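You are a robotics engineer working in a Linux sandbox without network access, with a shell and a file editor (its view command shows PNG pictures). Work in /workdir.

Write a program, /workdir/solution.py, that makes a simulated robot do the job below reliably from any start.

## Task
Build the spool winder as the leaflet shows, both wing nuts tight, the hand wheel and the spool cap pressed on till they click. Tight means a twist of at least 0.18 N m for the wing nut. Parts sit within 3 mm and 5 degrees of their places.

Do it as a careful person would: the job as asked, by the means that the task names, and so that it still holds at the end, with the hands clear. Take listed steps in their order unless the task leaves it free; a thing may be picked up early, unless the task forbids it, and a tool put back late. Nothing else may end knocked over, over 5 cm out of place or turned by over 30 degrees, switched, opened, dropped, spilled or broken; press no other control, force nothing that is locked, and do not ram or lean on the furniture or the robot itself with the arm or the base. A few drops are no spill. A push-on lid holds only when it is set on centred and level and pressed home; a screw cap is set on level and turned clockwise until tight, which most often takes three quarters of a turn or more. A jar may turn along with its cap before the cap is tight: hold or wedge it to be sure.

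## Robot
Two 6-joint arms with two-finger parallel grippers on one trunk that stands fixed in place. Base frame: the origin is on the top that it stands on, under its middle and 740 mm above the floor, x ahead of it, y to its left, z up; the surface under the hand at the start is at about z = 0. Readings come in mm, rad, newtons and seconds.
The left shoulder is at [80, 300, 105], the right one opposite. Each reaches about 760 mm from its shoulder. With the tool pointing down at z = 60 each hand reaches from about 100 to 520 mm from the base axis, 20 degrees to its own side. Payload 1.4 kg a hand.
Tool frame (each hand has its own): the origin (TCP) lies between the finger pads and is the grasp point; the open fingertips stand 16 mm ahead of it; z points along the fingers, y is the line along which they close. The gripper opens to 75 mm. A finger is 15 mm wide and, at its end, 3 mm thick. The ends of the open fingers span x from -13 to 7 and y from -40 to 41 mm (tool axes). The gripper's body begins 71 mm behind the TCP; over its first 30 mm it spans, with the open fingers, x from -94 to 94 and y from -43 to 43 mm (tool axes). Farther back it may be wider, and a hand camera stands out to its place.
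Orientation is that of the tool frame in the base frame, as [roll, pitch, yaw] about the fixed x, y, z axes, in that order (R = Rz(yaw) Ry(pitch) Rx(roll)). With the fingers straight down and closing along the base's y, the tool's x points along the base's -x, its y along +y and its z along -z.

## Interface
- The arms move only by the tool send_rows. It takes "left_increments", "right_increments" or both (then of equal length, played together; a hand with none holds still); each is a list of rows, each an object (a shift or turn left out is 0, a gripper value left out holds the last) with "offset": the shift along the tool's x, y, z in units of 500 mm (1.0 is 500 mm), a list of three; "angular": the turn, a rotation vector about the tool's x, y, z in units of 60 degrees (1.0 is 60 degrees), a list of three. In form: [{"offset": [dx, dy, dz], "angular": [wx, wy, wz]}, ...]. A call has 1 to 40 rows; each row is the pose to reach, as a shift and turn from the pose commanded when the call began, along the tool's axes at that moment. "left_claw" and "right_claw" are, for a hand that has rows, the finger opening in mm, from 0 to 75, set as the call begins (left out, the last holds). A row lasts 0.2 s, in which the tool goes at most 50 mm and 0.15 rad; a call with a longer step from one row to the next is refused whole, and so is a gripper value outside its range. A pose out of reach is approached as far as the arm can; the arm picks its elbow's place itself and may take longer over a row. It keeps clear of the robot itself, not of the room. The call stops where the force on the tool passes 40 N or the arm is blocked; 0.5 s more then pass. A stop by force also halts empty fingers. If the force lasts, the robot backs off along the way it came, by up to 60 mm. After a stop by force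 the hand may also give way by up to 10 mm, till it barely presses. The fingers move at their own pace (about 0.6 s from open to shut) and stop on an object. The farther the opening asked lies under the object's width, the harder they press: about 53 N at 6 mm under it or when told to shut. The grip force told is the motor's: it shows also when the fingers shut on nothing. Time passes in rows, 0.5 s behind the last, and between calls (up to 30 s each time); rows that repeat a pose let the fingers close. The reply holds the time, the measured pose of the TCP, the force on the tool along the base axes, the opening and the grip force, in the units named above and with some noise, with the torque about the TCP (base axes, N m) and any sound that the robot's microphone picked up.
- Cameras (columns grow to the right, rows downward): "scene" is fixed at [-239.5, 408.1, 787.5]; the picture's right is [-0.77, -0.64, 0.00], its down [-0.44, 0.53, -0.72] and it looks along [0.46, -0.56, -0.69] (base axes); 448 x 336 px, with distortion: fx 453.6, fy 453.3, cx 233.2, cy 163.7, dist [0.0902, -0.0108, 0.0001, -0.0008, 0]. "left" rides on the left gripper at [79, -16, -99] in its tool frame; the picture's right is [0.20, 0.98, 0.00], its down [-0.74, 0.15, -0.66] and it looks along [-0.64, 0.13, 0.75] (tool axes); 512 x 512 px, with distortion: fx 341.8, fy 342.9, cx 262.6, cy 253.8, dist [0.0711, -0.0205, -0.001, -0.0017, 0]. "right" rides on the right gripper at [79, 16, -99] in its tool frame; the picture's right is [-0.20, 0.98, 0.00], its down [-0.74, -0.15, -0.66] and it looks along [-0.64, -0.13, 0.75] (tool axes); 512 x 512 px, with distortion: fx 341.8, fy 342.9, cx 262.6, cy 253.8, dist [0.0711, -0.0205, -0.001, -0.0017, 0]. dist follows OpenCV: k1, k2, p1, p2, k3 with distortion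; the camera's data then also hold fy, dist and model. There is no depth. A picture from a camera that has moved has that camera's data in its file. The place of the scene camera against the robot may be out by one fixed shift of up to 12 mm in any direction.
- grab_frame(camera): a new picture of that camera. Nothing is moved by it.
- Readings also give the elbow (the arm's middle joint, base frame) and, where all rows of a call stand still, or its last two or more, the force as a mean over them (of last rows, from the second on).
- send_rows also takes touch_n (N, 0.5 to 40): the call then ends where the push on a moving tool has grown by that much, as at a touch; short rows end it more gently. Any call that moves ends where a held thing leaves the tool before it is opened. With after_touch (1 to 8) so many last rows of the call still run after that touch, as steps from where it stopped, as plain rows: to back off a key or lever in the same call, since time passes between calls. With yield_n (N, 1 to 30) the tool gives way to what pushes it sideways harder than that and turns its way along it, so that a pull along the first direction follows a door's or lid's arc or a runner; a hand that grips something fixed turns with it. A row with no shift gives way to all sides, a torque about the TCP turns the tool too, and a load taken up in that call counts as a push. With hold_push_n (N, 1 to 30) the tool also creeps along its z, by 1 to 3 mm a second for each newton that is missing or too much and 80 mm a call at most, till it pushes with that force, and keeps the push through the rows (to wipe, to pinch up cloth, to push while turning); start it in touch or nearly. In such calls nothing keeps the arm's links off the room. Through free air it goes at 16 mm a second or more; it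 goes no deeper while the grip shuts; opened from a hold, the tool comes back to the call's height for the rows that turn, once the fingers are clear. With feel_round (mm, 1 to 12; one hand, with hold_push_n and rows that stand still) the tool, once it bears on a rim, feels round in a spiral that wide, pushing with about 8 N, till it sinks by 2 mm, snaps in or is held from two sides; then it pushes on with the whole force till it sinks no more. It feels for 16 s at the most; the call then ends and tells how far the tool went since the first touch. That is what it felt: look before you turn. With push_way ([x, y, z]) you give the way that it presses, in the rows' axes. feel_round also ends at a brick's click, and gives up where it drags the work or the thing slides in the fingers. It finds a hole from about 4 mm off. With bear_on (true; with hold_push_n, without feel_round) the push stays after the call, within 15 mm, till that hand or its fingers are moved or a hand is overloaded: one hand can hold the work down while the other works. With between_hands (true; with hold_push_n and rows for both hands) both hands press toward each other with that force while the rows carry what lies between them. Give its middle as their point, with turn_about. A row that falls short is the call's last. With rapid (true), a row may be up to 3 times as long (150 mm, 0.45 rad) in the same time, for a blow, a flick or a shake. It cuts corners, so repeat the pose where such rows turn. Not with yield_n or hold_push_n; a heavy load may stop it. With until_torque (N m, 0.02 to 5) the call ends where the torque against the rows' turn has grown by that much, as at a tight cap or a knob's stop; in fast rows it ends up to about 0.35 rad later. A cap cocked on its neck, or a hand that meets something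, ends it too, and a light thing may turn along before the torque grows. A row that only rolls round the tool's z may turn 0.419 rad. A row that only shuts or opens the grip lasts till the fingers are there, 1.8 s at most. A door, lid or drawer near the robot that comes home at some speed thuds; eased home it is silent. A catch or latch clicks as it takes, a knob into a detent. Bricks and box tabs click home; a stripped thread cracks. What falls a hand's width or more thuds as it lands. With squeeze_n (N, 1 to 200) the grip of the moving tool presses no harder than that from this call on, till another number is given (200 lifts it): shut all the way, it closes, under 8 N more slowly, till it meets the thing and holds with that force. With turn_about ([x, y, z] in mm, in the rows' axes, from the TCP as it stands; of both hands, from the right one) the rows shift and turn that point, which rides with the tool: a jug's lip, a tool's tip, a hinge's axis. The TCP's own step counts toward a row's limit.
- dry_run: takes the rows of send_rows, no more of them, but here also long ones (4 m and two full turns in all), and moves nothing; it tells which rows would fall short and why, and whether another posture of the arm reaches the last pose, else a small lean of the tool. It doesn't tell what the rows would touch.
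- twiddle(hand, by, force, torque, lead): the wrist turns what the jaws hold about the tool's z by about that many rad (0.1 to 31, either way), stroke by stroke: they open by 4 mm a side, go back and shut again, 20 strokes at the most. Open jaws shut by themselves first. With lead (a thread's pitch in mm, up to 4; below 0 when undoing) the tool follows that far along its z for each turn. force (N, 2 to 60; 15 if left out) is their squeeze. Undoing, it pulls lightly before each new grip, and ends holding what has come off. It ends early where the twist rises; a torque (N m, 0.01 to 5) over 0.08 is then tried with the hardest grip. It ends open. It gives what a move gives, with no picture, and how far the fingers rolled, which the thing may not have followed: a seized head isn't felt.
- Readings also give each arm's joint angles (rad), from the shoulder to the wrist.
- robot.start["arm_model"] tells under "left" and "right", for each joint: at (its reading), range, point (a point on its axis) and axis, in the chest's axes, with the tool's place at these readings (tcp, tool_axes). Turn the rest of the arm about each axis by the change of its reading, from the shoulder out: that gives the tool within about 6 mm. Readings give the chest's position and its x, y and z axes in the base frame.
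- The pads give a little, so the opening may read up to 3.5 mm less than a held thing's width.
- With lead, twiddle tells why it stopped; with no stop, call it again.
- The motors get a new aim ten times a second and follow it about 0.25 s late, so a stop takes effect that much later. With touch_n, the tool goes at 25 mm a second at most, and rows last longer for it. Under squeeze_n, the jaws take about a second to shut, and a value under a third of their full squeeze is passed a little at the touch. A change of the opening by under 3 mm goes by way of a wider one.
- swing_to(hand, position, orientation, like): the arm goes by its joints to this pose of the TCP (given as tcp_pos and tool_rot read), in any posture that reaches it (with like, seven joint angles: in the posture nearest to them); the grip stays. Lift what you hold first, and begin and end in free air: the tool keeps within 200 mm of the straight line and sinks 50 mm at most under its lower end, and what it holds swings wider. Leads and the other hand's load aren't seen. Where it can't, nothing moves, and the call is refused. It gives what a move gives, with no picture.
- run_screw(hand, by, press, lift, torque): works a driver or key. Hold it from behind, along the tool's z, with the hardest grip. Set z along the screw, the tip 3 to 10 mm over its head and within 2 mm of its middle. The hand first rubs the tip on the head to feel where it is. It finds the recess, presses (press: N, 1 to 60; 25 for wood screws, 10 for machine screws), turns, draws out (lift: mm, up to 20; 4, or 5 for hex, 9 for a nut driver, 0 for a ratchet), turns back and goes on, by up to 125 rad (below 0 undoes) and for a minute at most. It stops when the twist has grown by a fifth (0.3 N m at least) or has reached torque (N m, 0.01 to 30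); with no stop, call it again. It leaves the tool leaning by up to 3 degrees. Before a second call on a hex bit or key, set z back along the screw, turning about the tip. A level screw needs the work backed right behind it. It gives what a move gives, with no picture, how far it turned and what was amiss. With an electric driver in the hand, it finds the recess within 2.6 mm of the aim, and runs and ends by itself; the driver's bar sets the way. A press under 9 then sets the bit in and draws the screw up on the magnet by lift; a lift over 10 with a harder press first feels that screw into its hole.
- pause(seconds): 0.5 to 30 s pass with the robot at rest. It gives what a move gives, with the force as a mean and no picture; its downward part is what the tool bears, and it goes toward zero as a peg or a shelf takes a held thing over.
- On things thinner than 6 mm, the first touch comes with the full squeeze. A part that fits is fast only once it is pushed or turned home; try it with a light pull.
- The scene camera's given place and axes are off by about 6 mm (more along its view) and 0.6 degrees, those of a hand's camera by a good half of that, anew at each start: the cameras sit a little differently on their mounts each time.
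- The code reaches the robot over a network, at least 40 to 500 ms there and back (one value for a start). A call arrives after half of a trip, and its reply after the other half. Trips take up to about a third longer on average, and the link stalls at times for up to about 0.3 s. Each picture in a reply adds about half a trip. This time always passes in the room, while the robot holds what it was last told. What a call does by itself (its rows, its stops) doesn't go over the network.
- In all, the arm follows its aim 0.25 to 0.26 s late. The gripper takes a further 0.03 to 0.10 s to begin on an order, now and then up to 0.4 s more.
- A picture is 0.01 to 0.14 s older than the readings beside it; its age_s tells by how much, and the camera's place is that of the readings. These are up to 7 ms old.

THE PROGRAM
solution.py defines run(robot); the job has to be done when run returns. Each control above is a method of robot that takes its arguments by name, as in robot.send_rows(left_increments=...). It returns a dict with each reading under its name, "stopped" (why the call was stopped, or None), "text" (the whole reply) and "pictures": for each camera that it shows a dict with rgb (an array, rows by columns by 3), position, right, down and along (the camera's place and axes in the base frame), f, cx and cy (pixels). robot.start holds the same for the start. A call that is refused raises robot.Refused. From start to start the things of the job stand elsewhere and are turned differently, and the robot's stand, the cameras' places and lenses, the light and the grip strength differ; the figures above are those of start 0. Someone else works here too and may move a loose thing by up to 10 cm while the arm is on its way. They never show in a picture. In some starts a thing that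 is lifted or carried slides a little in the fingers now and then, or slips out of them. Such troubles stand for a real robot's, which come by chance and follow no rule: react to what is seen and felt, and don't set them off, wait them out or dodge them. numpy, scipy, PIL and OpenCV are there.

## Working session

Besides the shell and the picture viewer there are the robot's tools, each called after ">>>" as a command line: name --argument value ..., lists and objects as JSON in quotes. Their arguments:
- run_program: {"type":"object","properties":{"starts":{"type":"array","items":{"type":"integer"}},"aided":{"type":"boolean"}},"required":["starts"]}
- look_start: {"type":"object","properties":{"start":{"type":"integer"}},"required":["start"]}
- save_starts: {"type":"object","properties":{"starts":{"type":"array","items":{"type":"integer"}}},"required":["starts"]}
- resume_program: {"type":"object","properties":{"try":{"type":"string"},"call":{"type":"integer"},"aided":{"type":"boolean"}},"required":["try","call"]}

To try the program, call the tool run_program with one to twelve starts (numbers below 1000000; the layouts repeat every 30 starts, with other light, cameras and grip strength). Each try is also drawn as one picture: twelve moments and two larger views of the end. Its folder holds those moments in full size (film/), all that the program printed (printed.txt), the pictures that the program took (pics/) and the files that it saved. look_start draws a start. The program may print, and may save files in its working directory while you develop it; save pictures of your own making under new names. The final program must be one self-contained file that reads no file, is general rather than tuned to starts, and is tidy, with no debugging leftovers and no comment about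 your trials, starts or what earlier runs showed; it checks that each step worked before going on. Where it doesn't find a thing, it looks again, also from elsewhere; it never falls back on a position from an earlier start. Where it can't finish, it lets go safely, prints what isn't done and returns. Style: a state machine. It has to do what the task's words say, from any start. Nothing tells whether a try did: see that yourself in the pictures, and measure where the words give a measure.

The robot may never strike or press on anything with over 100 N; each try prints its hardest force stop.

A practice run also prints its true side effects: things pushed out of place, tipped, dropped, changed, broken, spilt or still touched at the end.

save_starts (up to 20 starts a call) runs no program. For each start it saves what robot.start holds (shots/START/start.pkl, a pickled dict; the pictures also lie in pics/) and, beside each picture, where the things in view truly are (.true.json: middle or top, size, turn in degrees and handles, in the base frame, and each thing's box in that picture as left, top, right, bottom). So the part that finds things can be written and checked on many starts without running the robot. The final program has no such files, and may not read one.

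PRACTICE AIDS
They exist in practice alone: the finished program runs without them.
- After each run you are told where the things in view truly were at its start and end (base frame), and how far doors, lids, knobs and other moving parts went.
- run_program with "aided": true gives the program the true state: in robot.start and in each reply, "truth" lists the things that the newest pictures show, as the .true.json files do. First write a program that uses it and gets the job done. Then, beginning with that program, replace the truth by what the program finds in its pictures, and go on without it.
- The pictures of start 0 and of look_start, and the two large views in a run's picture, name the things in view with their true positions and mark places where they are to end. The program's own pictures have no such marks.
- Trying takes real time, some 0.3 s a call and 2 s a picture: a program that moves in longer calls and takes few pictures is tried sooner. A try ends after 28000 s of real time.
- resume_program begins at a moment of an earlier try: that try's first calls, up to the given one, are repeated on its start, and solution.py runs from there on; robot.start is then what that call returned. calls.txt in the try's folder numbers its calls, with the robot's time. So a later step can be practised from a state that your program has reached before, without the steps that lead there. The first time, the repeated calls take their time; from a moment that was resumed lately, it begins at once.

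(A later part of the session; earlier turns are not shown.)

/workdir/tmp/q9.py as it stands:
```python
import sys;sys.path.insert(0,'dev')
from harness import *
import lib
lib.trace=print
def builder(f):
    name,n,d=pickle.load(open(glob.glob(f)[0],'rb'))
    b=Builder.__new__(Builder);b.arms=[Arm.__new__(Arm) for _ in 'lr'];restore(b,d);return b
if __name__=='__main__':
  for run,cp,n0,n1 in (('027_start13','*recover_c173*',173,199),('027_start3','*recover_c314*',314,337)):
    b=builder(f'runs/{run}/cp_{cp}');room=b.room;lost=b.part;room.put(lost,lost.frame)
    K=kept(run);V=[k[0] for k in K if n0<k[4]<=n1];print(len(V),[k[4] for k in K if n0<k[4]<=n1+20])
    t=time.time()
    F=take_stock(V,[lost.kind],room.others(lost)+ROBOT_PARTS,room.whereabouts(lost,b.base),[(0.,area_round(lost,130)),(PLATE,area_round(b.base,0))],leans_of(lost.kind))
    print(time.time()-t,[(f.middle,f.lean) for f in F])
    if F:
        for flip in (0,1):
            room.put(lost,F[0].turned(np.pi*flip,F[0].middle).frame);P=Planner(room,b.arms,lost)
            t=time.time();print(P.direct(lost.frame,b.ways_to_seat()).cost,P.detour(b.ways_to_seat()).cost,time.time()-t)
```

```bash
cd /workdir && cat src/f_room.py; cat src/d_finding.py
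```

```text
# ---------------------------------------------------------------- keeping clear of things

TRAVEL_LEVEL = 100.0
ROBOT_PARTS = [Body(Kind("mast", "", (disc(55, 0, 38), disc(39, 0, 110), disc(28, 0, 700, x=-10))), np.eye(4)),
               *(Body(Kind("arm foot", "", (disc(38, 0, 75), Solid(42, 108, 0, 0, 5))), shift(*root))
                 for root in ROOT.values())]


def read_map(cells, points):
    return sample(cells, (points[:, 1::-1] - BENCH_AREA[0, ::-1]) / CELL, cv2.INTER_NEAREST)


class Room:
    """What is known to stand on the bench: modelled bodies, and a height map of everything else."""

    def __init__(self, views, bodies):
        self.bodies, grid = bodies, ground_grid(BENCH_AREA)
        evidence = mosaic(views, "bench", 0.0, BENCH_AREA)
        apart = np.min([solid.outside(apply(inverse(body.frame), grid))
                        for body in bodies + ROBOT_PARTS for solid in body.kind.solids], 0)
        bare = cv2.medianBlur(np.uint8((evidence > 0.05) | (apart < 14)), 7)
        self.open_bench = cv2.erode(bare, np.ones((15, 15), np.uint8)) > 0
        self.foreign = cv2.dilate(np.uint8((cv2.blur(evidence, (3, 3)) < -0.1) & (apart > 14)), np.ones((7, 7)))
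        covered = cv2.medianBlur(np.uint8((evidence < -0.6) & (apart > 22)), 7) > 0
        heights = np.zeros(covered.shape, np.float32)
        heights[covered] = self.carve(grid[covered], views)
        # Where the bench is hidden from a line across it up to its far edge, a leaflet leans over it.
        behind = np.cumprod(bare[::-1] == 0, 0)[::-1] * np.maximum.accumulate(covered, 0)
        foot = behind.argmax(0)
        across = np.min([np.abs(foot - np.roll(foot, by)) for by in (-4, 4)], 0) < 3
        heights = np.where(behind, across * np.minimum(2 * CELL * np.cumsum(behind * covered, 0), 270), heights)
        # The sides of these things are uncertain, so the map has a wide, a middling and a narrow layer.
        layers = (cv2.dilate, 9), (cv2.dilate, 3), (cv2.erode, 5)
        self.heights = np.dstack([change(np.float32(heights), np.ones((1, size), np.uint8)) for change, size in layers])

    @staticmethod
    def carve(cells, views):
        """How high each cell may be built up, since no picture shows the bench through it."""
        heights = np.full(len(cells), 8.0)
        for level in range(8, 72, 8):
            solid = np.flatnonzero(heights == level)
            for view in views:
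                pixels = view.project(cells[solid] + level * UP)
                seen = np.flatnonzero(view.sees(pixels))
                solid = np.delete(solid, seen[likeness("bench", tints(view, pixels[seen])) > 0.9])
            heights[solid] += 8
        return heights

    def clearance(self, points, ignore=()):
        """Least distance of points from anything but the bare bench."""
        height = read_map(self.heights, points)
        least = np.where(height > 0, np.maximum(0.5 * (points[:, 2:] - height), (3, 1.2, 0)), 50).min()
        for body in self.bodies + ROBOT_PARTS:
            if body not in ignore and norm(points[:, :2] - body.place[:2]).min() < body.kind.radius + 75:
                least = min(least, body.distance(points).min())
        return least

    def hand_clearance(self, tools, opening, part):
        """Room left round a hand that deals with a part; the palm is given a wider berth than the fingers."""
        fingers, heels, palm = (np.vstack([apply(tool, points) for tool in tools])
                                for points in hand_points(round(opening)))
        fingers[:, 2] = np.maximum(fingers[:, 2], part.floor + 3)
        return min(self.clearance(np.vstack([fingers, heels - 2 * UP]), [part]), self.clearance(palm, [part]) / 2,
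                   heels[:, 2].min() + 1.5, palm[:, 2].min() - 3)

    def others(self, *bodies):
        return [body for body in self.bodies if body not in bodies]

    def carried_by(self, body):
        """The axles that stand in a holder."""
        return [other for other in self.others(body) if body.kind is HOLDER and body.distance(other.place) < -2]

    def put(self, body, frame):
        """Notes a body at a new place, turned as little as its symmetry allows, with all that it carries."""
        if body.kind.period and not body.lean and frame[2, 2] > 0.9:
            turn = yaw_of(frame) - yaw_of(body.frame)
            frame = frame @ pose(rz(wrap(turn, body.kind.period) - turn))
        for rider in self.carried_by(body):
            rider.frame = frame @ inverse(body.frame) @ rider.frame
        body.frame, self.bodies = frame, self.others(body) + [body]

    def account_for(self, body):
        """Takes a body that has been recognised late out of the maps."""
        under = body.distance(ground_grid(BENCH_AREA)) < 20
        self.heights[under] = self.foreign[under] = 0

    def find(self, lost, views, area, doubted, handled, doubt):
        """Where pictures of an area show a lost body, as a list; finds are marked down by `doubt`."""
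        others = self.others(lost, *self.carried_by(lost))
        decks = [body for body in others if body.kind.deck and lost.kind in FALLS]
        if lost.kind is AXLE:
            for axle in axles_left_in(next(body for body in decks if body.kind is HOLDER), views):
                if all(norm(body.place - axle.place) > 3 for body in others + doubted):
                    return [axle]

        def likely(find):
            """It is likelier near by, apart from other things, and upright unless it was handled."""
            odds = -doubt - 0.2 * ramp(min(body.distance(find.core).min() for body in others), 4, 1)
            odds -= (0.02 if lost.kind is AXLE else 0.07 if handled else 0.2) * (find.lean > 0)
            if find.floor:
                under = find.middle * (1, 1, 0) + (find.floor - 3.9) * UP
                deck = min(decks, key=lambda body: body.distance(under))
                lettered = deck.kind.colour == BASE.colour and LETTERING.outside(apply(inverse(deck.frame), under)) < 3
                return odds - 0.2 * lettered - (deck.distance(under) > -3 or deck.kind.deck != find.floor)
            odds += close_to(lost.place)(find) - 0.1 * ramp(norm(find.middle - lost.place), 150, 400)
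            return odds + (lost in self.bodies) * (-0.3 if read_map(self.foreign, find.middle[None])[0] else 0.1)

        alike = [body for body in others if body.kind.colour not in PAINTS.keys() - {lost.kind.colour}]
        floors = [(0.0, area)] + [(body.kind.deck, area_round(body, 0)) for body in decks]
        return take_stock(views, [lost.kind], alike + ROBOT_PARTS + doubted, likely, floors, leans_of(lost.kind))

    def free_spots(self, part, lean):
        """For each place on the bare bench, the frames in which a part could be put down there at a lean."""
        grid = ground_grid(BENCH_AREA) + UP
        free = self.open_bench & (np.min([body.distance(grid) for body in self.others(part) + ROBOT_PARTS], 0) > 20)
        for x, y in product(range(150, 460, 50), range(-550, 310, 50)):
            frames = [upright(x, y, 0, turn) @ lying(part.kind, lean) for turn in ANY_TURN]
            cells = [((apply(frame, part.kind.skin)[:, :2] - BENCH_AREA[0]) / CELL).astype(int) for frame in frames]
            frames = [frame for frame, under in zip(frames, cells) if free[tuple(under.T)].all()]
            if frames:
                yield frames

    def lofts(self, arm, tool, opening, load):
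        """Poses above the given one from which the arm can travel, the most straight above it first."""
        points = np.vstack([*hand_points(round(opening)), load])
        out, own = (tool[:3, 3] - ROOT[arm.hand]) * (1, 1, 0), arm.own_clearance(arm.joints(tool), opening)
        ways = sorted(product((0, 15, 30, 60, 100, 150), (0, 5, 10, 15, 22, 30, 40, -20, -40), (0, 40, 80)),
                      key=lambda way: way[0] + 0.7 * abs(way[1]) + way[2])
        for pull, lean, ahead in ways:
            axes = rot(lean * DEG * np.cross(unit(out), UP)) @ tool[:3, :3]
            raised = pose(axes, tool[:3, 3] + pull * np.sign(300 - norm(out)) * unit(out) + (ahead, 0, 0))
            raised[2, 3] = max(TRAVEL_LEVEL - (points @ axes[2]).min(), tool[2, 3])
            if arm.margin(raised) > 0.08 and self.clearance(apply(raised, points)) > 6:
                with suppress(NoWay):
                    passed = [arm.own_clearance(q, opening) for q in arm.line(raised, 25, tool, lead=0)]
                    if passed[-1] > 12 and min(passed) > min(own - 2, 10):
                        yield raised
        raise NoWay("there is no room to raise the hand")

    def route(self, arm, target, opening, load=np.zeros((0, 3))):
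        """Joint angles that lead up, across and down to the target; `load` are points of a held part."""
        points = np.vstack([*hand_points(round(opening)), load])
        start, end = (next(self.lofts(arm, tool, opening, load)) for tool in (arm.tool, target))
        for radii, ahead in product(((0, 900), (220, 400), (250, 330), (190, 190)), (-np.inf, 200)):
            corners = [arm.joints(start)]
            for tool in (start, end):
                out = (tool[:3, 3] - ROOT[arm.hand]) * (1, 1, 0)
                aside = shift(*(np.clip(norm(out), *radii) - norm(out)) * unit(out)) @ tool
                aside[0, 3] = max(aside[0, 3], ahead)
                if norm(aside[:3, 3] - tool[:3, 3]) > 1 and arm.margin(aside) > 0.05:
                    corners.append(arm.joints(aside))
            corners.append(arm.joints(end))
            passed = [q for a, b in zip(corners, corners[1:])
                      for q in np.linspace(a, b, int(8 * np.abs(b - a).max()) + 1)]
            if (self.clearance(np.vstack([apply(arm.model.tool(q), points) for q in passed])) > 3
                    and min(arm.own_clearance(q, opening) for q in passed) > 10):
                return arm.line(start, 30) + corners[1:] + arm.line(target, 35, end)
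        raise NoWay("there is no clear way across the bench")


# ---------------------------------------------------------------- finding things

CELL = 2.5
BENCH_AREA = np.array([(-60.0, -780.0), (700.0, 520.0)])
# Direction of each paint in log-colour space, its width, and the strength from which it counts.
PAINTS = {"red": (6, 17, 0.36), "orange": (39, 15, 0.34), "yellow": (78, 16, 0.37),
          "green": (140, 30, 0.22), "blue": (-125, 25, 0.27), "purple": (-60, 20, 0.2)}
# Brightness at which a pixel begins to count as each grey, and at which it counts in full.
GREYS = {"white": (0.35, 0.55), "dark": (0.8, 0.55), "steel": (0.12, 0.25)}
FILLED = 0.68           # least shade of a hole with an axle in it


@lru_cache(maxsize=40)
def smoothed(view):
    return cv2.GaussianBlur(view.rgb, (0, 0), 1.0)


def tints(view, pixels):
    """Balanced colours at pixel places; channels that are burnt out are made up to between white and wood."""
    raw = sample(smoothed(view), pixels)
    rgb = raw * view.gain
    for channel, ratio in ((1, 1.12), (0, 1.06)):
        rgb[..., channel] = np.maximum(rgb[..., channel], (raw[..., channel] > 250) * ratio * rgb[..., channel + 1])
    return rgb


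def likeness(colour, rgb):
    """How much balanced colours are of the named colour, from 0 to 1."""
    red, green, blue = np.moveaxis(np.log(rgb + 0.02), -1, 0)
    warmth, cast, light = red - blue, 2 * green - red - blue, rgb[..., 1]
    if colour in PAINTS:
        hue, width, strength = PAINTS[colour]
        off_hue = np.abs(wrap(np.arctan2(green - blue, red - green) / DEG - hue, 360))
        return ramp(off_hue, width + 5, width - 3) * ramp(np.hypot(green - blue, red - green) - strength, -0.06, 0.06)
    if colour == "bench":
        return ramp(warmth, 0.13, 0.19) * ramp(warmth, 0.62, 0.52) * ramp(np.abs(cast - 0.08), 0.2, 0.14)
    plain = ramp(np.abs(cast), 0.22, 0.14)
    if colour == "slate":
        return plain * ramp(warmth, 0.0, -0.06) * ramp(warmth, -0.42, -0.32) * ramp(light, 0.9, 0.8)
    return plain * ramp(warmth, 0.21, 0.13) * ramp(warmth, -0.16, -0.08) * ramp(light, *GREYS[colour])


def ground_grid(area):
    return np.stack(np.meshgrid(*(np.arange(low, high, CELL) for low, high in area.T), 0.0, indexing="ij"), -1)[:, :, 0]


def mosaic(views, colour, level, area):
    """Evidence, from -1 to 1, for a colour on a level plane; 0 where nothing was seen."""
    grid = ground_grid(area).astype(np.float32) + np.float32(level * UP)
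    evidence, total = np.zeros((2,) + grid.shape[:2])
    for view in views:
        low, high = ((view.eye[:2] + 250 * view.camera[:2, 2] + [[-330], [330]] - area[0]) / CELL).clip(0).astype(int)
        window = slice(low[0], high[0]), slice(low[1], high[1])
        if grid[window].size:
            pixels = view.project(grid[window])
            seen = view.sees(pixels)
            weight = ((view.eye[2] - level) / norm(grid[window][seen] - view.eye)) ** 4
            if len(weight):
                evidence[window][seen] += weight * (2 * likeness(colour, tints(view, pixels[seen])) - 1)
                total[window][seen] += weight
    return evidence / (total + 0.005)


def footprint_peaks(solid, colour, floor, views, area, count):
    """Frames on a level floor at which a solid fits the mosaic of a colour best."""
    plate = solid.half_x > 50
    evidence = mosaic(views, colour, floor + (solid.top if plate else 0.3 * solid.bottom + 0.7 * solid.top), area)
    half = CELL * np.ceil((np.hypot(solid.half_x, solid.half_y) + 10) / CELL)
    patch = ground_grid(np.array([(-half, -half), (half + 1, half + 1)]))
    best, best_yaw = np.full(evidence.shape, -np.inf), np.zeros(evidence.shape)
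    for yaw in np.arange(0, 180, 3 if plate else 15 if solid.half_x != solid.half_y else 180) * DEG:
        gap = solid.outside(patch @ rz(yaw))
        inside, ring = gap < 0, (gap > 2) & (gap < 10)
        score = cv2.filter2D(np.float32(evidence), -1, np.float32(inside / inside.sum() - ring / ring.sum()),
                             borderType=cv2.BORDER_CONSTANT)
        best_yaw[score > best] = yaw
        best = np.maximum(best, score)
    grid, frames = ground_grid(area) + floor * UP, []
    while len(frames) < count and best.max() > 0.3:
        peak = np.unravel_index(best.argmax(), best.shape)
        frames.append(pose(rz(best_yaw[peak]), grid[peak]))
        best[norm(grid - grid[peak]) < solid.half_x + 10] = 0
    return frames


def probes(body, eye):
    """Points near a body, grouped by what a ray from the eye through them should show."""
    across = np.linalg.svd((body.middle - eye)[None])[2][1:]
    size = 1.15 * np.hypot(body.kind.radius, body.kind.height / 2) + 4
    steps = np.linspace(-size, size, int(np.clip(1.3 * size, 30, 110)))
    points = body.middle + np.array(np.meshgrid(steps, steps)).reshape(2, -1).T @ across
    beyond = eye + 3 * (points - eye)
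    near = body.hides(beyond, eye, 4.0)
    points, beyond = points[near], beyond[near]
    groups = {"around": ~body.hides(beyond, eye, 0.7), "bore": np.zeros(len(points), bool)}
    local, local_eye = apply(inverse(body.frame), points), apply(inverse(body.frame), eye)
    for solid in sorted(body.kind.solids, key=lambda s: (s.bore, s.top)):
        if solid.bore:
            mouth = local_eye + (solid.top - local_eye[2]) / (local[:, 2:] - local_eye[2]) * (local - local_eye)
            name, hit = "bore", solid.outside(mouth) < 0
            hit[hit] = ~body.hides(apply(body.frame, mouth[hit]), eye, -0.3)
        else:
            alone = Body(replace(body.kind, solids=(solid,)), body.frame)
            name, hit = solid.colour or body.kind.colour, alone.hides(beyond, eye, -0.3)
        groups = {key: members & ~hit for key, members in groups.items()}
        groups[name] = groups.get(name, False) | hit
    return {name: points[members][::members.sum() // 200 + 1] for name, members in groups.items() if members.any()}


def resemblance(view, body, shifts):
    """For each shift of a body: how well the picture shows it there (up to 1), and how much of it is in view."""
    shown = {}
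    for name, points in probes(body, view.eye).items():
        pixels = view.project(points + shifts[:, None])
        rgb, weight = tints(view, pixels), view.sees(pixels)
        if name in PAINTS:
            glare = sample(smoothed(view), pixels).max(-1) > 250
            weight = weight * np.maximum(likeness(name, rgb), 1 - 0.9 * glare)
        shown[name] = rgb, weight

    def mean(name, values, unseen=0.5):
        return ((values * shown[name][1]).sum(1) + unseen) / (shown[name][1].sum(1) + 1)

    colour = body.kind.colour
    inside, around = shown[colour][0], shown["around"][0]
    score = mean(colour, likeness(colour, inside)) - mean("around", likeness(colour, around))
    grounds = ("slate", "white") if body.floor else ("bench",)
    score *= 0.6 + 0.4 * mean("around", np.max([likeness(ground, around) for ground in grounds], 0))
    if "red" in shown and colour != "red":
        score *= 0.4 + 0.6 * mean("red", likeness("red", shown["red"][0]))
    if "bore" in shown:
        darker = 1 - shown["bore"][0].max(-1) / mean(colour, inside.max(-1))[:, None]
        score *= 0.6 + 0.55 * mean("bore", ramp(darker, 0.0, 0.25))
    return score, shown[colour][1].mean(1)


def shifts_within(reach, step):
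    steps = np.arange(-reach, reach + 0.01, step)
    return np.array(list(product(steps, steps, [0.0])))


def best_views(body, views):
    """The few pictures that show a body most fully and from nearest."""
    solid = body.kind.solids[0]
    rim = apply(body.frame, solid.outline()[0] + solid.top * UP)
    worth = [view.sees(view.project(rim)).mean() ** 3 / norm(view.eye - body.place) for view in views]
    return [views[i] for i in np.argsort(worth)[:-5:-1] if worth[i] > 1e-4]


def settle(body, views, span=2 * np.pi):
    """The frame near a body's own that the colours in its pictures agree on most, and their agreement."""
    kind, views = body.kind, best_views(body, views)
    if kind.solids[0].half_x > kind.solids[0].half_y:
        rounds = [(np.add.outer(np.arange(0, kind.period, np.pi), (-DEG, 0, DEG)).ravel(), 4.5, 1.5, 3),
                  ((-0.4 * DEG, 0, 0.4 * DEG), 1, 1, 4)]
    elif body.lean % 180:
        rounds = [(np.arange(-span / 2, span / 2, 15 * DEG), 2 * round(3 + kind.height / 9), 2, 2),
                  (np.arange(-8, 9, 4) * DEG, 2, 1, 4)]
    elif kind in (NUT, WHEEL):
        rounds = [(np.arange(0, kind.period, 20 * DEG), 6, 2, 2), ((-7 * DEG, 0, 7 * DEG), 2, 1, 4)]
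    else:
        rounds = [((0,), 2 * round(3 + kind.height / 9), 2, 2), ((0,), 2, 1, 4)]
    frame, best = body.frame, 0.0
    for turns, reach, step, used in rounds:
        shifts, start, best = shifts_within(reach, step), Body(kind, frame), 0.0
        for turn in turns:
            turned = start.turned(turn, start.middle)
            total, weights = np.zeros(len(shifts)), 0.02
            for view in views[:used]:
                score, in_view = resemblance(view, turned, shifts)
                weight = (in_view * 200 / norm(view.eye - turned.place)) ** 2
                total, weights = total + weight * score, weights + weight
            if (total / weights).max() > best:
                best, frame = (total / weights).max(), shift(*shifts[(total / weights).argmax()]) @ turned.frame
        if best < 0.15:
            break
    return frame, best


def pinpoint(view, body, others):
    """The frame of a loose thing in a picture from close by, and how well it fits there."""
    turnable, starts = body.lean > 0 or body.kind.period > 2, [body]
    if turnable and not body.kind.deck:
        settled = Body(body.kind, settle(body, [view], 60 * DEG)[0])
        starts = [settled, Body(body.kind, shift(*body.middle - settled.middle) @ settled.frame)]
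    fits = [fit(view, start, (3, 3, 0, 0, 0, 0.05 * turnable), others, search=shifts_within(5, 0.5))
            for start in starts + [body] * (body.lean > 0)]
    if body.lean:
        # A highlight along a fallen part can pass for its edge, so its colours count too, where they are clear.
        along = np.outer(np.arange(-9, 9.1, 0.5), starts[0].frame[:3, 2] * (1, 1, 0))
        fits.append(fit(view, starts[0], (0.1, 0.1, 0, 0, 0, 0.01), others, search=along))
        scores = [resemblance(view, Body(body.kind, frame), np.zeros((1, 3)))[0][0] for frame, _ in fits]
        weight = 0.45 * ramp(max(scores), 0.3, 0.7)
        fits = [(frame, share + weight * (score - share)) for (frame, share), score in zip(fits, scores)]
    return max(fits, key=lambda result: result[1])


def detect(kind, lean, floor, views, area, count):
    """Things of a kind that rest on a level floor at a lean, as (agreement of colours and edges, body)."""
    footprint, rest = kind.solids[0], lying(kind, lean)
    if 0 < lean <= 100:
        footprint = Solid(kind.height / 2, FALLS[kind].width / 2, 2, 0, 1.5 * rest[2, 3])
    for peak in footprint_peaks(footprint, kind.colour, floor, views, area, count):
        frame, score = settle(Body(kind, peak @ rest), views)
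        if score > 0.22:
            body = Body(kind, frame)
            share = np.mean([fit(view, body, (3, 3, 0, 0, 0, 0.05), search=shifts_within(2, 0.5))[1]
                             for view in best_views(body, views)] or 0)
            yield score * ramp(share, -0.2, 0.85), body


def take_stock(views, wanted, known, likely, floors=((0.0, BENCH_AREA),), leans=(0,)):
    """Bodies for a list of kinds, as far as the pictures show them; `likely` adds to the score of a place."""
    hits = [(score + likely(body), body) for kind, lean, (floor, area) in product(dict.fromkeys(wanted), leans, floors)
            for score, body in detect(kind, lean, floor, views, area, 48 if kind in (NUT, PILLAR, AXLE) else 12)]
    bodies = []
    for score, body in sorted(hits, key=lambda hit: -hit[0]):
        missing = wanted.count(body.kind) > sum(other.kind is body.kind for other in bodies)
        room = min(other.distance(body.core).min() for other in [*known, *bodies])
        trace('      hit', body.kind.name, body.lean, body.middle, round(score, 2), round(room)) if len(wanted) == 1 and score > 0.3 else 0  # DEV
        if missing and score > 0.3 and room > min(8, 1.4 * body.kind.radius - 4.2):
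            bodies.append(body)
            body.score = score  # DEV
        elif room > min(8, 1.4 * body.kind.radius - 4.2):  # DEV
            for b in bodies: b.rival = max(getattr(b, 'rival', 0), score * (b.kind is body.kind))  # DEV
    return bodies


def close_to(middle):
    return lambda body: -0.25 * ramp(norm(body.middle - middle), 400, 800)


def area_round(body, margin):
    return np.clip(body.place[:2] + np.array([[-1], [1]]) * (body.kind.radius + margin), *BENCH_AREA)


def square_turn(view, top):
    """The turn, about a frame at its middle, of the plain top face of the crank's square end."""
    shifts, grid, light = shifts_within(2, 0.25), shifts_within(5.8, 0.4), view.light()
    inside = np.abs(grid).max(1) < 4.3
    face = np.median(sample(light, view.project(apply(top, shifts))), 0)
    alike = np.exp(-(norm(np.log((light + 0.01) / (face + 0.01))) / 0.3) ** 2)

    def match(turn):
        seen = sample(alike, view.project(apply(top, grid @ rz(turn).T + shifts[:, None])))
        return (seen[:, inside].mean(1) - seen[:, ~inside].mean(1)).max()

    return max(np.arange(0, 90, 1.5) * DEG, key=match)


def best_lookouts(cameras, ground, count=4):
    """Indices of the few camera poses that between them show a patch of the bench best."""
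    local = np.array([apply(inverse(camera), ground.reshape(-1, 3)) for camera in cameras])
    sight = local[..., :2] / np.maximum(local[..., 2:], 1)
    worth = (np.abs(sight + (0, 0.3)) < (0.65, 0.4)).all(2) / norm(local)
    chosen = []
    for _ in range(count):
        chosen.append(worth.sum(1).argmax())
        worth[:, worth[chosen[-1]] > 0] *= 0.3
        worth[chosen[-1]] = 0
    return sorted(set(chosen))


def shade(hole, views):
    """How light the hole for an axle at this frame is against its rim: about 0.3 if empty, 0.9 if filled."""
    rings = apply(hole, np.multiply.outer((0.6, 2), AXLE.solids[0].outline()[0]) + 10 * UP)
    lights = [sample(smoothed(view), view.project(rings))[..., 1] + 1.0
              for view in views if view.sees(view.project(rings)).all()]
    return np.median([np.percentile(inside, 75) / np.percentile(rim, 10) for inside, rim in lights] or FILLED)


def axles_in(holder, views):
    """The axles of a full holder, whose one empty hole tells which way round it lies."""
    holder.frame = min((holder.frame, holder.frame @ pose(rz(np.pi))),
                       key=lambda frame: shade(frame @ shift(SPARE_HOLE_X, 0, 4), views))
    return [Body(AXLE, holder.frame @ shift(x, 0, 4)) for x in HOLDER_X]


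def axles_left_in(holder, views):
    """The axles that pictures from above show in a holder."""
    for axle in (Body(AXLE, holder.frame @ shift(x, 0, 4)) for x in HOLDER_X):
        steep = [view for view in best_views(axle, views) if unit(view.eye - axle.place)[2] > 0.7]
        shares = [fit(view, axle, (1, 1, 0.3, 0.02, 0.02, 0), [holder], search=shifts_within(1, 0.5))[1]
                  for view in steep]
        if steep and shade(axle.frame, steep) + np.mean(shares) > FILLED + 0.47:
            yield axle
```

```bash
cd /workdir && cat tmp/y1.py; echo ------; cat tmp/y3.py; echo ------; cat tmp/z1.py; echo -----; cat dev/lib.py; echo ----; cat dev/harness.py
```

```text
import sys;sys.path.insert(0,'tmp')
from q9 import *
# dataset of first-phase searches
out=[]
for d in sorted(glob.glob('runs/03[2-8]_start*')):
  if not os.path.exists(d+'/out.txt'): continue
  L=open(d+'/out.txt').read().split('\n')
  ev=[(int(l.split()[0]),re.search(r'found (.*?) \[|search the (.*?) is nowhere',l)) for l in L if re.search(r' found |search the .* is nowhere',l)]
  if not ev: continue
  idx=[]
  for f in sorted(glob.glob(d+'/k/*.pkl')):
    v,tag,step,B,n,tr=pickle.load(open(f,'rb'));idx.append((f,tag,n,tr))
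  cps=sorted((int(re.search(r'_c(\d+)_',f).group(1)),f) for f in glob.glob(d+'/cp_*'))
  cnt={}
  for n,m in ev:
    name=m.group(1) or m.group(2);line=next(l for l in L if l.split() and l.split()[0]==str(n) and m.group(0) in l)
    prev=max([c for c,f in cps if c<n-1] or [0]);after=[f for c,f in cps if c>=n]
    V=[i for i in idx if i[1]=='search' and prev<i[2]<=n]
    if not after or not V: continue
    guess=None
    if m.group(1):
        a,b=[np.array(x.split(),float) for x in re.findall(r'\[(.*?)\]',line)];guess=a-b
    T=[t for i in V for t in i[3] if TN.get(t['name']) is KINDS[name]]
    key=(name,tuple(sorted({tuple(np.round(np.array(t['centre'])/20)) for t in T})))
    cnt[key]=cnt.get(key,0)+1
    if cnt[key]>1: continue
    out.append((d,n,name,after[0],[i[0] for i in V],guess,T))
pickle.dump(out,open('tmp/searches.pkl','wb'));print(len(out))
import collections;print(collections.Counter(o[2] for o in out))
------
import sys;sys.path.insert(0,'tmp')
from q9 import *
S=pickle.load(open('tmp/searches.pkl','rb'));part=int(sys.argv[1]);sel=sys.argv[2:]
for i,(d,n,name,cp,files,guess,T) in enumerate(S):
    if (str(i) not in sel) if sel else i%2!=part: continue
    b=builder(cp);room=b.room;kind=KINDS[name]
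    if room.foreign.shape!=Room.foreign.shape: room.foreign=Room.foreign
    V=[]
    for f in files[:5]:
        v=pickle.load(open(f,'rb'))[0];v.rgb=cv2.imdecode(v.rgb,-1);v.clear=cv2.imdecode(v.clear,-1);V.append(v)
    lost=b.lost if b.lost and b.lost.kind.name==name else [x for x in room.bodies if x.kind.name==name][-1]
    if guess is not None: room.put(lost,shift(*guess-lost.place)@lost.frame)
    H=[];lib.trace=lambda *a:H.append(a)
    t=time.time();F=room.find(lost,V,area_round(lost,130),[],getattr(b,'handled',True),0)
    oth=[x for x in room.others(lost) if x.kind is kind]
    TT=[t for t in T if all(norm(x.middle-t['centre'])>8 for x in oth) and (kind is BASE or b.base.distance(np.array(t['centre']))>-1)]
    tr=TT[-1] if TT else None
    ok=F and tr and norm((F[0].middle-tr['centre'])[:2])<8
    print(i,d[5:],n,name,'OK ' if ok else 'BAD' if F else 'none',*((F[0].middle.round(),F[0].lean,'%.2f rival %.2f'%(getattr(F[0],'score',9),getattr(F[0],'rival',0))) if F else ()),'|',*((tr['centre'],tr['tilt'],'off',round(np.abs(lost.place-tr['centre'])[:2].max())) if tr else ()),'%.0fs'%(time.time()-t),flush=True)
------
import sys;sys.path.insert(0,'dev')
from lib import *
for run in sys.argv[1:]:
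    seen={}
    for f in sorted(glob.glob(f'/workdir/runs/{run}/k/*.pkl')):
        v,tag,step,B,n,tr=pickle.load(open(f,'rb'))
        for t in tr:
            if t['name'] in('steel axle','axle holder'):
                key=(t['name'],tuple(np.round(np.array(t['centre'])/3)*3),round(t['tilt']/5)*5)
                seen.setdefault(key,[n,n,t]);seen[key][1]=n
    print(run)
    for k,(a,b,t) in seen.items(): print('  ',k[0],a,b,t['centre'],'tilt',t['tilt'],'yaw',t['yaw'])
-----
import os,glob,pickle,time,sys
os.environ.setdefault('OPENBLAS_NUM_THREADS','1')
for _f in sorted(glob.glob('/workdir/src/*.py')): exec(compile(open(_f).read(),_f,'exec'))
np.set_printoptions(precision=2,suppress=True,linewidth=190)
def pics(d): return [l for l in pickle.load(open(f'/workdir/runs/{d}/log.pkl','rb')) if l['kind']=='pic']
def toview(l): return View(l['pic'],l['hand'],read_joints(l['r'],l['hand']),l['r'][l['hand']+'_gripper_width'])
def tile(ims,n):
    ims=list(ims);ims+= [np.zeros_like(ims[0])]*(-len(ims)%n)
    return np.vstack([np.hstack(ims[i:i+n]) for i in range(0,len(ims),n)])
def save(im,n='a'): cv2.imwrite(f'/workdir/tmp/{n}.png',im[...,::-1] if im.ndim==3 else im)
def truth(L):
    th={}
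    for l in L:
        for t in l.get('truth') or []: th[(t['name'],tuple(t.get('centre',t.get('top'))))]=t
    return list(th.values())
def crop(v,centre,r,n=256,pts=(),text=None,flip=False):
    c=v.project(np.array(centre,float)) if len(centre)==3 else np.array(centre,float);k=n/2/r
    im=cv2.warpAffine(np.clip(v.colours()*230,0,255).astype('u1'),np.array([[1/k,0,c[0]-r],[0,1/k,c[1]-r]]),(n,n),flags=cv2.INTER_CUBIC|cv2.WARP_INVERSE_MAP)
    for P,col in zip(pts,[(0,255,0),(255,0,255),(0,255,255),(255,0,0)]):
        for u in (P-c+r)*k:
            if np.abs(u).max()<3000: cv2.circle(im,tuple(np.round(u*8).astype(int)),6,col,-1,cv2.LINE_AA,3)
    if flip: im=np.ascontiguousarray(im[::-1,::-1])
    if text: cv2.putText(im,text,(2,12),0,.42,(0,0,0),3,cv2.LINE_AA);cv2.putText(im,text,(2,12),0,.42,(255,255,255),1,cv2.LINE_AA)
    return im
def load(st): return pickle.load(open(f'/workdir/tmp/S{st}.pkl','rb'))
TN={'winder base':BASE,'axle holder':HOLDER,'steel axle':AXLE,'crank gear':CRANK,'small idler gear':SMALL_IDLER,'large idler gear':LARGE_IDLER,'spindle gear':SPINDLE,'winder pillar':PILLAR,'winder bridge':BRIDGE,'wing nut':NUT,'spool collar':COLLAR,'hand wheel':WHEEL,'empty sample spool':SPOOL,'spool cap':CAP,'guide post':POST,'guide roller':ROLLER}
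def tbodies(T,A=np.eye(4)): return [Body(TN[t['name']],A@upright(*t['centre'][:2],t['foot_top_z'][0],t['yaw']*DEG)) for t in T if t['name'] in TN]
def overlay(v,b,n=256,others=(),text=None,r=None,more=()):
    pts=[]
    for bb in (b,*more):
        P,_=bb.edges(v.eye);pts.append(v.project(P[visible(v,P,bb,[o for o in others if o is not bb])]))
    c=apply(b.frame,b.kind.height/2*UP)
    return crop(v,c,r or max(b.kind.radius,b.kind.height/2.4)*1.35*342/norm(v.eye-c),n,pts,text)
def kept(run):
    o=[]
    for f in sorted(glob.glob(f'/workdir/runs/{run}/k/*.pkl')):
        v,tag,step,B,n,*tr=pickle.load(open(f,'rb'));v.truth=tr[0] if tr else [];v.rgb=cv2.imdecode(v.rgb,-1);v.clear=cv2.imdecode(v.clear,-1)
        for b in B: b.kind=next((k for k in TN.values() if k.name==b.kind.name and k is not BASE),b.kind)
        o.append((v,tag,step,B,n))
    return o
def trace(*a): pass
def keep(*a): pass
def keep_survey(*a): pass
def surveyed(run):
    V,M=pickle.load(open(f'/workdir/runs/{run}/survey.pkl','rb'))
    for v in V: v.rgb=cv2.imdecode(v.rgb,-1);v.clear=cv2.imdecode(v.clear,-1)
    return V,M
----
"""dev wrapper: logs, checkpoints, resume, cached surveys"""
import sys,os,pickle,traceback,time,copy,io,glob
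sys.path.insert(0,'/workdir/dev')
import lib
from lib import *
cv2.setNumThreads(1)
Room.foreign=np.zeros(ground_grid(BENCH_AREA).shape[:2],"u1")
KINDS={k.name:k for k in vars(lib).values() if isinstance(k,Kind)}
def fixkind(k): return KINDS.get(k.name,k) if k.name!='base' or len(k.solids)==len(BASE.solids) else k
class Proxy:
    def __init__(s,r): s.r=r;s.n=0;s.start=r.start;s.Refused=r.Refused;s.t=r.start['t'];s.truth=[];s.tbase=None
    def __getattr__(s,k):
        f=getattr(s.r,k)
        def g(**kw):
            if time.time()>s.end: raise SystemExit('wall limit')
            s.n+=1;o=f(**kw);s.t=o.get('t',s.t)
            if o.get('truth'):
                s.truth=o['truth'];s.tbase=next((t for t in s.truth if t['name']=='winder base'),s.tbase)
            extra=[l for l in o['text'].split('\n') if l and not l.startswith(('t:','left_','right_','chest')) and 'joints allow' not in l and 'stops so far' not in l] if k not in('grab_frame','dry_run') else []
            if extra or o['stopped']: lib.trace('  !!',k,o['stopped'],extra)
            return o
        return g
def dump(b):
    d=dict(b.__dict__);d.pop('robot',0);del d['troubles'];d['todo']=(len(b.todo),b.todo[0].turns if b.todo else None);d['arm']=b.arm.hand;d['arms']=[{k:v for k,v in a.__dict__.items() if k not in('robot','reply')} for a in b.arms]
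    return {k:(('state',v.__name__) if hasattr(v,'__self__') else v) for k,v in d.items()}
def restore(b,d):
    d=dict(d)
    for a,s in zip(b.arms,d.pop('arms')): a.__dict__.update(s)
    if 'holding' not in d: d['holding']=True;d['todo']=(d['todo'],LEAFLET[-d['todo']].turns)
    b.__dict__.update({k:(getattr(b,v[1]) if isinstance(v,tuple) and v and isinstance(v[0],str) and v[0]=='state' else v) for k,v in d.items()})
    b.todo=list(LEAFLET[len(LEAFLET)-d['todo'][0]:]);b.arm=next(a for a in b.arms if a.hand==d['arm'])
    if b.todo and not b.todo[0].turns: b.todo[0]=replace(b.todo[0],turns=d['todo'][1])
    for x in b.room.bodies+[v for v in d.values() if isinstance(v,Body)]: x.kind=fixkind(x.kind)
def start_no(): return int(os.getcwd().split('start')[-1].split('_')[0])
def packed(view):
    v=copy.copy(view);v.rgb=cv2.imencode('.png',view.rgb)[1];v.clear=cv2.imencode('.png',view.clear)[1];return v
def main(robot,cached=False,until=-1,hook=None,limit=40):
    out=open('out.txt','w',buffering=1);R=Proxy(robot);os.makedirs('k',exist_ok=True);cnt=[0];T0=time.time();R.end=T0+60*limit
    lib.trace=lambda *a:print('%4d %5.0f'%(R.n,R.t),*a,file=out)
    def keep(view,tag,*bodies):
        pickle.dump((packed(view),tag,len(LEAFLET)-len(b.todo),[Body(x.kind,x.frame) for x in bodies],R.n,R.truth),open('k/%03d.pkl'%cnt[0],'wb'));cnt[0]+=1
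        if R.tbase and tag in('hand','seat','square','slipped'):
            B=upright(*R.tbase['centre'][:2],0,R.tbase['yaw']*DEG)@b.step.frame(0);kind=CRANK if tag=='square' else b.step.kind
            c=[t for t in R.truth if TN.get(t['name']) is kind]
            if c:
                t=min(c,key=lambda t:norm(np.array(t['centre'])-(bodies[0].place if bodies else view.tool[:3,3])))
                lib.trace('      TRUE',apply(inverse(B),(*t['centre'][:2],t['foot_top_z'][0])),'yaw',wrap(t['yaw']-R.tbase['yaw'],360),'tilt',t['tilt'],'| mine',apply(inverse(b.base.frame@b.step.frame(0)),bodies[0].place) if bodies else '')
    lib.keep=keep
    lib.keep_survey=lambda views,models:pickle.dump(([packed(v) for v in views],models),open('survey.pkl','wb'))
    b=lib.Builder(R);b.robot=R;b.setbacks=0;state=b.survey;st=start_no()
    if robot.start['t']>1:
        c=[(round(abs(float(f.split('_t')[-1][:-4])-robot.start['t']),1),-os.path.getmtime(f),f) for f in glob.glob(f'/workdir/runs/*_start{st}/cp_*.pkl')+glob.glob(f'/workdir/runs/*_start{st}_*/cp_*.pkl')]
        f=min(c)[2];name,R.n,d=pickle.load(open(f,'rb'));restore(b,d);state=getattr(b,name);lib.trace('resumed',f,min(c)[0])
    elif cached and st<12:
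        M=pickle.load(open('/workdir/tmp/models.pkl','rb'))[st];b.room=pickle.load(open(f'/workdir/tmp/R{st}.pkl','rb'))
        for x in b.room.bodies: x.kind=fixkind(x.kind)
        for a in b.arms: a.model=M[a.hand];a.swing(backward(a.hand,around(a.hand,*PARKED)))
        b.base=next(x for x in b.room.bodies if x.kind is BASE);state=b.choose
    try:
        while state and len(b.todo)>until:
            if b.room and state.__name__ in('choose','align','tighten','straddle','recover'): pickle.dump((state.__name__,R.n,dump(b)),open('cp_%02d_%s_c%d_t%.1f.pkl'%(len(LEAFLET)-len(b.todo),state.__name__,R.n,R.t),'wb'))
            if hook: state=hook(b,state)
            if state: state=b.advance(state)
    except SystemExit as e: lib.trace('ABORT',e)
    except Exception: lib.trace('CRASH',traceback.format_exc())
    lib.trace('END todo',len(b.todo),'cpu %.0f wall %.0f'%(time.process_time(),time.time()-T0));print('left',len(b.todo))
```

```bash
cd /workdir && sed -n 95,150p runs/039_start137/out.txt | cut -c1-190 | tail -50; cat src/e_arm.py
```

```text
# ---------------------------------------------------------------- moving an arm

STIFFNESS = np.array([80, 80, 80, 10, 10, 10]) * 1e3
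FRICTION_LAG = np.array([5, 12, 10, 7, 8, 8]) * 1e-3
SHAKE = np.array([14, 24, -22, 22, 22, 22]) * 1e-3
WRIST = np.array([0, 0, 0, 1, 1, 0])
KEEP_OUT = Body(Kind("mast and arm feet", "", (
    disc(52, 0, 56), disc(32, 0, 102), disc(17, 0, 700, x=-19),
    *(Solid(35, 103, 0, 0, 65, *root[:2]) for root in ROOT.values()))), np.eye(4))
# How far the robot keeps the fingers, palm, camera and wrist motor from that, and from the axis of the upper arm.
BERTH = np.array([(0, 56), (-4, 41), (15, 68), (30, 0)])


class Setback(Exception):
    """A step did not go as planned."""


class NoWay(Setback):
    """A motion could not be planned, and nothing has moved."""


def grip(yaw, tilt=0.0, cant=0.0):
    """Tool axes that lean forward by the tilt; the line between the fingers is off level by the cant."""
    return rz(yaw) @ rx(cant) @ ry(-tilt) @ DOWN


def around(hand, radius, bearing, z, tilt=0.0, yaw=0.0):
    """Tool pose about the foot of an arm; angles in degrees, positive towards the other arm."""
    bearing, yaw = -SIDE[hand] * bearing * DEG, -SIDE[hand] * yaw * DEG
    return pose(grip(bearing + yaw, tilt * DEG), ROOT[hand] + rz(bearing) @ (radius, 0, z))


@lru_cache(maxsize=None)
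def hand_points(opening):
    """Points on the skin of the fingers, of their heels, and of the palm and camera, in the tool frame."""
    fingers = [(x, side * (opening / 2 + y), z)
               for z in (16, 8, 0, -8, -16, -22, -28, -36, -47, -62)
               for x in np.linspace(6.5, 0.92 * z - 21, 7 if z < 8 else 3)
               for y in (0, np.interp(z, (-62, -16, 16), (30, 9, 3))) for side in (1, -1)]
    heels = [(x, y * (opening / 2 + 10), -52) for x in (-80, -92) for y in np.linspace(-1, 1, 7)]
    palm = [(x, y, z) for y in np.linspace(-44, 44, 7)
            for x, z in [(x, -71) for x in range(-94, 30, 15)] + [(50, -95), (72, -105), (90, -87), (106, -105),
                                                                  (-94, -101), (-80, -166), (-80, -240)]]
    return np.array(fingers), np.array(heels), np.array(palm, float)


class Arm:
    """One arm. Its joints stick, so it leads them when it moves and shakes them out when it stops."""

    def __init__(self, robot, hand):
        self.robot, self.hand, self.model = robot, hand, ArmModel(hand)
        self.clicked = False
        self.take(robot.start)
        self.aim, self.adrift = self.q, True

    def take(self, reply):
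        self.reply, self.q = self.listen(reply), read_joints(reply, self.hand)

    def listen(self, reply):
        self.clicked |= any(sound in reply["text"] for sound in ("snap", "click"))
        return reply

    @property
    def tool(self):
        return self.model.tool(self.q)

    @property
    def opening(self):
        return self.reply[self.hand + "_gripper_width"]

    @property
    def twist(self):
        """Torque in N m with which the tool is held back from turning clockwise."""
        return self.reply[self.hand + "_torque"][2]

    def margin(self, tool):
        q = self.model.joints(tool)
        return -1.0 if q is None else min((q - JOINT_LOW).min(), (JOINT_HIGH - q).min())

    def joints(self, tool):
        if self.margin(tool) < -0.05:
            raise NoWay("a pose is out of reach")
        return self.model.joints(tool)

    def own_clearance(self, q, opening):
        """About how much nearer to its own body the robot would let the hand come."""
        fingers, heels, palm = hand_points(round(opening))
        groups = fingers, np.vstack([heels, palm[palm[:, 0] < 40]]), [(88, -20 * SIDE[self.hand], -118)]
        berth, least = np.repeat(BERTH, [*map(len, groups), 1], 0), np.inf
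        for angles, slack in ((q, 0), (q + self.model.errors[:6], 10)):
            frames = shift(*ROOT[self.hand]) @ links(self.hand, angles)
            points = np.vstack([apply(frames[-1] @ FLANGE_TO_TOOL, np.vstack(groups)), apply(frames[3], (62, 0, -74))])
            local = apply(inverse(frames[1]), points) + (10, 0, 0)
            gaps = np.c_[KEEP_OUT.distance(points), norm(local - np.clip(local[:, 2:], 0, 264) * UP)] - berth
            least = min(least, gaps.min() + slack, norm(points[:, :2] - ROOT[self.hand][:2] * (1, -1)).min() - 100)
        return least

    def swing(self, q):
        """Goes to joint angles outright, which also settles any doubt about the present aim."""
        target = forward(self.hand, q)
        try:
            self.take(self.robot.swing_to(
                hand=self.hand, position=target[:3, 3].tolist(), like=np.insert(q, 2, 0).tolist(),
                orientation=Rotation.from_matrix(target[:3, :3]).as_euler("xyz").tolist()))
            self.aim, self.adrift = q, False
        except self.robot.Refused:
            self.play([q, q])

    def rows(self, path):
        """Joint angles as rows, whose rotation vectors run on smoothly beyond half a turn."""
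        rows, turn = [], np.zeros(3)
        for step in inverse(forward(self.hand, self.aim)) @ [forward(self.hand, q) for q in path]:
            ways = rotvec(step) - np.outer((0, 2 * np.pi), unit(rotvec(step)))
            turn = ways[norm(ways - turn).argmin()]
            rows.append({"offset": (step[:3, 3] / 500).tolist(), "angular": (turn / (60 * DEG)).tolist()})
        return {self.hand + "_increments": rows}

    def permitted(self, path):
        """The path without the small swerves round its end that would take the hand too near the robot."""
        if min(self.own_clearance(q, self.opening) for q in path) < 25:
            short = re.findall(r"short: row ([\d, ]+)", self.listen(self.robot.dry_run(**self.rows(path)))["text"])
            for row in map(int, re.findall(r"\d+", " ".join(short))):
                if row == len(path) or np.abs(path[row - 1] - path[-1]).max() > 0.06:
                    raise NoWay("the hand would meet the robot's own body")
                path[row - 1] = path[-1]
            if short: trace('  permitted', short, len(path))  # DEV
        return path

    def play(self, waypoints, **options):
        """Runs through joint angles, one row each unless a step is too long for that."""
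        path = [self.aim]
        for q in np.clip(waypoints, JOINT_LOW + 0.01, JOINT_HIGH - 0.01):
            speeds = np.array([jacobian(self.hand, at) @ (q - path[-1]) for at in np.linspace(path[-1], q, 3)])
            count = int(max(norm(speeds[:, :3]).max() / 44, norm(speeds[:, 3:]).max() / 0.135)) + 1
            path.extend(np.linspace(path[-1], q, count + 1)[1:])
        for piece in np.array_split(path[1:], (len(path) + 38) // 40):
            self.take(self.robot.send_rows(**self.rows(self.permitted(piece)), **options))
            if self.reply["stopped"] or "out of reach" in self.reply["text"]:
                self.aim, self.adrift = self.q, True
                raise Setback(self.reply["stopped"] or "the arm fell short")
            self.aim = piece[-1]
            self.adrift |= self.own_clearance(self.aim, self.opening) < 6

    def set_fingers(self, opening):
        self.play([self.aim] * 2, **{self.hand + "_claw": float(np.clip(opening, 0, FULLY_OPEN))})

    def lift(self, height, step):
        """Raises the tool straight up, by the height or by as much of it as it can."""
        for z in np.linspace(height, 0, 5, endpoint=False):
            if self.margin(shift(z=z) @ self.tool) > 0.04:
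                with suppress(NoWay):
                    return self.play(self.line(shift(z=z) @ self.tool, step))

    def follow(self, tools, lead=1.0):
        """Joint angles through tool poses after the first, each led by the lag that friction will take back."""
        path = np.array([self.joints(tool) for tool in tools])
        return list(path[1:] + lead * FRICTION_LAG * np.clip(np.diff(path, axis=0) * (len(path) - 1) / 0.006, -1, 1))

    def line(self, target, step=20.0, start=None, lead=1.0):
        start = self.tool if start is None else start
        way, turn = target[:3, 3] - start[:3, 3], rotvec(target[:3, :3] @ start[:3, :3].T)
        count = int(max(norm(way) / step, norm(turn) / 0.12)) + 1
        return self.follow([pose(rot(turn * t) @ start[:3, :3], start[:3, 3] + way * t)
                            for t in np.linspace(0, 1, count + 1)], lead)

    def shake(self, q, which=1, rows=10):
        """A dying shake, after which the joints rest at their aim and not beside it."""
        return [q + which * SHAKE * size * (-1) ** i for i, size in enumerate(np.linspace(1, 0.2, rows))] + [q]

    def go(self, target, step=20.0):
        self.play(self.line(target, step) + self.shake(self.joints(target), 0.85, 8))

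    def bearing_down(self, q, force):
        """The aim with which the arm, held up at these joint angles, presses straight down."""
        return q - force * jacobian(self.hand, q + self.model.errors[:6])[2] / STIFFNESS

    def look(self):
        picture = self.listen(self.robot.grab_frame(camera=self.hand))["pictures"][self.hand]
        return View(picture, self.hand, self.q, self.opening).locate(self.model)
```

```bash
cd /workdir && cut -c1-190 runs/039_start137/out.txt | tail -62 | head -48; ls runs/039_start137/; cat tmp/q9.py; cat tmp/y5.py
```

```text
  74    79 calibrated 0.33
  74    79 == axle right [ 257.24 -577.49    4.  ] lean 0 cost 0.3 tilt 10 10 turn -135 
  78   115 seen axle holder [-0.13 -0.77  0.  ] turn 0.8 0.94
  78   115 seen axle [0. 0. 0.] turn 0.0 1.0
  80   121 closed 6.5 off [-0.66  1.28 -1.12]
  82   125 DROP axle 7 15 [ 340.21 -436.44  101.61]
  83   126   !! send_rows None ['heard: thud']
  84   128 SETBACK carry staged drop
 102   158       hit axle 90 [ 351.94 -456.73    3.9 ] 0.57 25
 102   158 found axle [ 343.44 -442.01    3.9 ] lean 90 moved [ 16.55 -69.23  -0.1 ]
 103   190 == axle right [ 360.44 -471.45    3.9 ] lean 90 cost 25.0 tilt 40 -50 turn 45 
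 107   226 seen axle [-4.32  1.93 -0.  ] turn 0.1 0.62
 109   232 closed 6.5 off [ 0.86  0.17 -0.15]
 112   242    in hand [-0.17  0.16 -0.03] [ 0.    0.07 -0.  ] 1.0
 112   242       TRUE [ 0.78  1.9  24.  ] yaw 54.0 tilt 179 | mine [-0.19 -0.69 24.19]
 112   242    base [-2.05  0.15 -0.66] yaw -0.15 z -0.67 0.99
 114   246    base [ 0.22 -0.61 -0.35] yaw -0.19 z -1.05 0.97
 114   246    miss [-1.    0.73  0.  ] gap 3.4
 116   250    base [-0.02 -0.3   0.02] yaw 0.02 z -1.06 0.99
 116   250    miss [-0.5  -0.16  0.  ] gap 6.13
 117   252 landed -2.25 [1.0, 0.3, 0.5]
 118   254    sunk [-0.07 -0.48  3.85] [0.0, 2.5, 1.3]
 119   256    sunk [-0.22 -0.19  3.85] [-6.3, 2.5, 12.2]
 119   256    nudge 1
 120   257 SETBACK work_down a pose is out of reach
 123   263 SETBACK carry a pose is out of reach
 124   265 SETBACK carry a pose is out of reach
 125   268 SETBACK carry a pose is out of reach
 126   271 SETBACK carry a pose is out of reach
 127   274 SETBACK carry a pose is out of reach
 128   276 SETBACK carry a pose is out of reach
 129   279 SETBACK carry a pose is out of reach
 130   282 SETBACK carry a pose is out of reach
 131   285 SETBACK carry a pose is out of reach
 132   288 SETBACK carry a pose is out of reach
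 133   292 SETBACK carry a pose is out of reach
 134   294 SETBACK carry a pose is out of reach
 135   297 SETBACK carry a pose is out of reach
 136   300 SETBACK carry a pose is out of reach
 137   303 SETBACK carry a pose is out of reach
 138   306 SETBACK carry a pose is out of reach
 142   320    in hand [ 0.47  0.16 -0.13] [0.   0.04 0.  ] 1.0
 142   320       TRUE [203.68 -18.18   9.  ] yaw -74.0 tilt 90 | mine [217.82 -12.99  14.24]
 143   324 set down [ 0.56  0.62 -0.44] [0.5, 0.2, 0.2]
 146   332 END todo 19 cpu 167 wall 1084
calls.txt
cp_00_align_c111_t242.2.pkl
cp_00_choose_c103_t190.0.pkl
cp_00_choose_c74_t78.9.pkl
cp_00_recover_c102_t158.4.pkl
cp_00_recover_c120_t256.8.pkl
cp_00_recover_c123_t262.6.pkl
cp_00_recover_c124_t265.2.pkl
cp_00_recover_c125_t268.4.pkl
cp_00_recover_c126_t271.3.pkl
cp_00_recover_c127_t273.8.pkl
cp_00_recover_c128_t276.3.pkl
cp_00_recover_c129_t279.4.pkl
cp_00_recover_c130_t282.3.pkl
cp_00_recover_c131_t285.4.pkl
cp_00_recover_c132_t288.4.pkl
cp_00_recover_c133_t291.5.pkl
cp_00_recover_c134_t294.4.pkl
cp_00_recover_c135_t297.4.pkl
cp_00_recover_c136_t300.5.pkl
cp_00_recover_c137_t303.4.pkl
cp_00_recover_c138_t306.3.pkl
cp_00_recover_c84_t127.8.pkl
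film
film.png
k
out.txt
pics
printed.txt
solution.py
survey.pkl
import sys;sys.path.insert(0,'dev')
from harness import *
import lib
lib.trace=print
def builder(f):
    name,n,d=pickle.load(open(glob.glob(f)[0],'rb'))
    b=Builder.__new__(Builder);b.arms=[Arm.__new__(Arm) for _ in 'lr'];restore(b,d);return b
if __name__=='__main__':
  for run,cp,n0,n1 in (('027_start13','*recover_c173*',173,199),('027_start3','*recover_c314*',314,337)):
    b=builder(f'runs/{run}/cp_{cp}');room=b.room;lost=b.part;room.put(lost,lost.frame)
    K=kept(run);V=[k[0] for k in K if n0<k[4]<=n1];print(len(V),[k[4] for k in K if n0<k[4]<=n1+20])
    t=time.time()
    F=take_stock(V,[lost.kind],room.others(lost)+ROBOT_PARTS,room.whereabouts(lost,b.base),[(0.,area_round(lost,130)),(PLATE,area_round(b.base,0))],leans_of(lost.kind))
    print(time.time()-t,[(f.middle,f.lean) for f in F])
    if F:
        for flip in (0,1):
            room.put(lost,F[0].turned(np.pi*flip,F[0].middle).frame);P=Planner(room,b.arms,lost)
            t=time.time();print(P.direct(lost.frame,b.ways_to_seat()).cost,P.detour(b.ways_to_seat()).cost,time.time()-t)
import sys;sys.path.insert(0,'tmp')
from q9 import *
def plan(b):
    b.change_to=lambda arm:None;b.lost=None;b.failed=[]
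    t=time.time()
    try: b.choose();print('   ',b.hold.width,'cant %.0f'%np.degrees(np.arcsin((b.part.frame@b.grasp)[2,1])),'spot lean',None if b.spot is None else round(np.degrees(np.arccos(b.spot[2,2]))),'%.0fs'%(time.time()-t))
    except Setback as e: print(e,'%.0fs'%(time.time()-t))
if __name__=='__main__':
  L=[('118','choose_c539'),('91','choose_c398'),('91','choose_c431'),('91','choose_c367'),('112','choose_c154'),('112','choose_c124'),('101','choose_c212'),('105','choose_c127'),('92','choose_c159')]
  for st,c in L[int(sys.argv[1])::2]:
    f=sorted(glob.glob(f'runs/038_start{st}/cp_*choose*'),key=lambda f:abs(int(re.search(r'_c(\d+)_',f).group(1))-int(c[8:])))[0]
    print(f);plan(builder(f))
```

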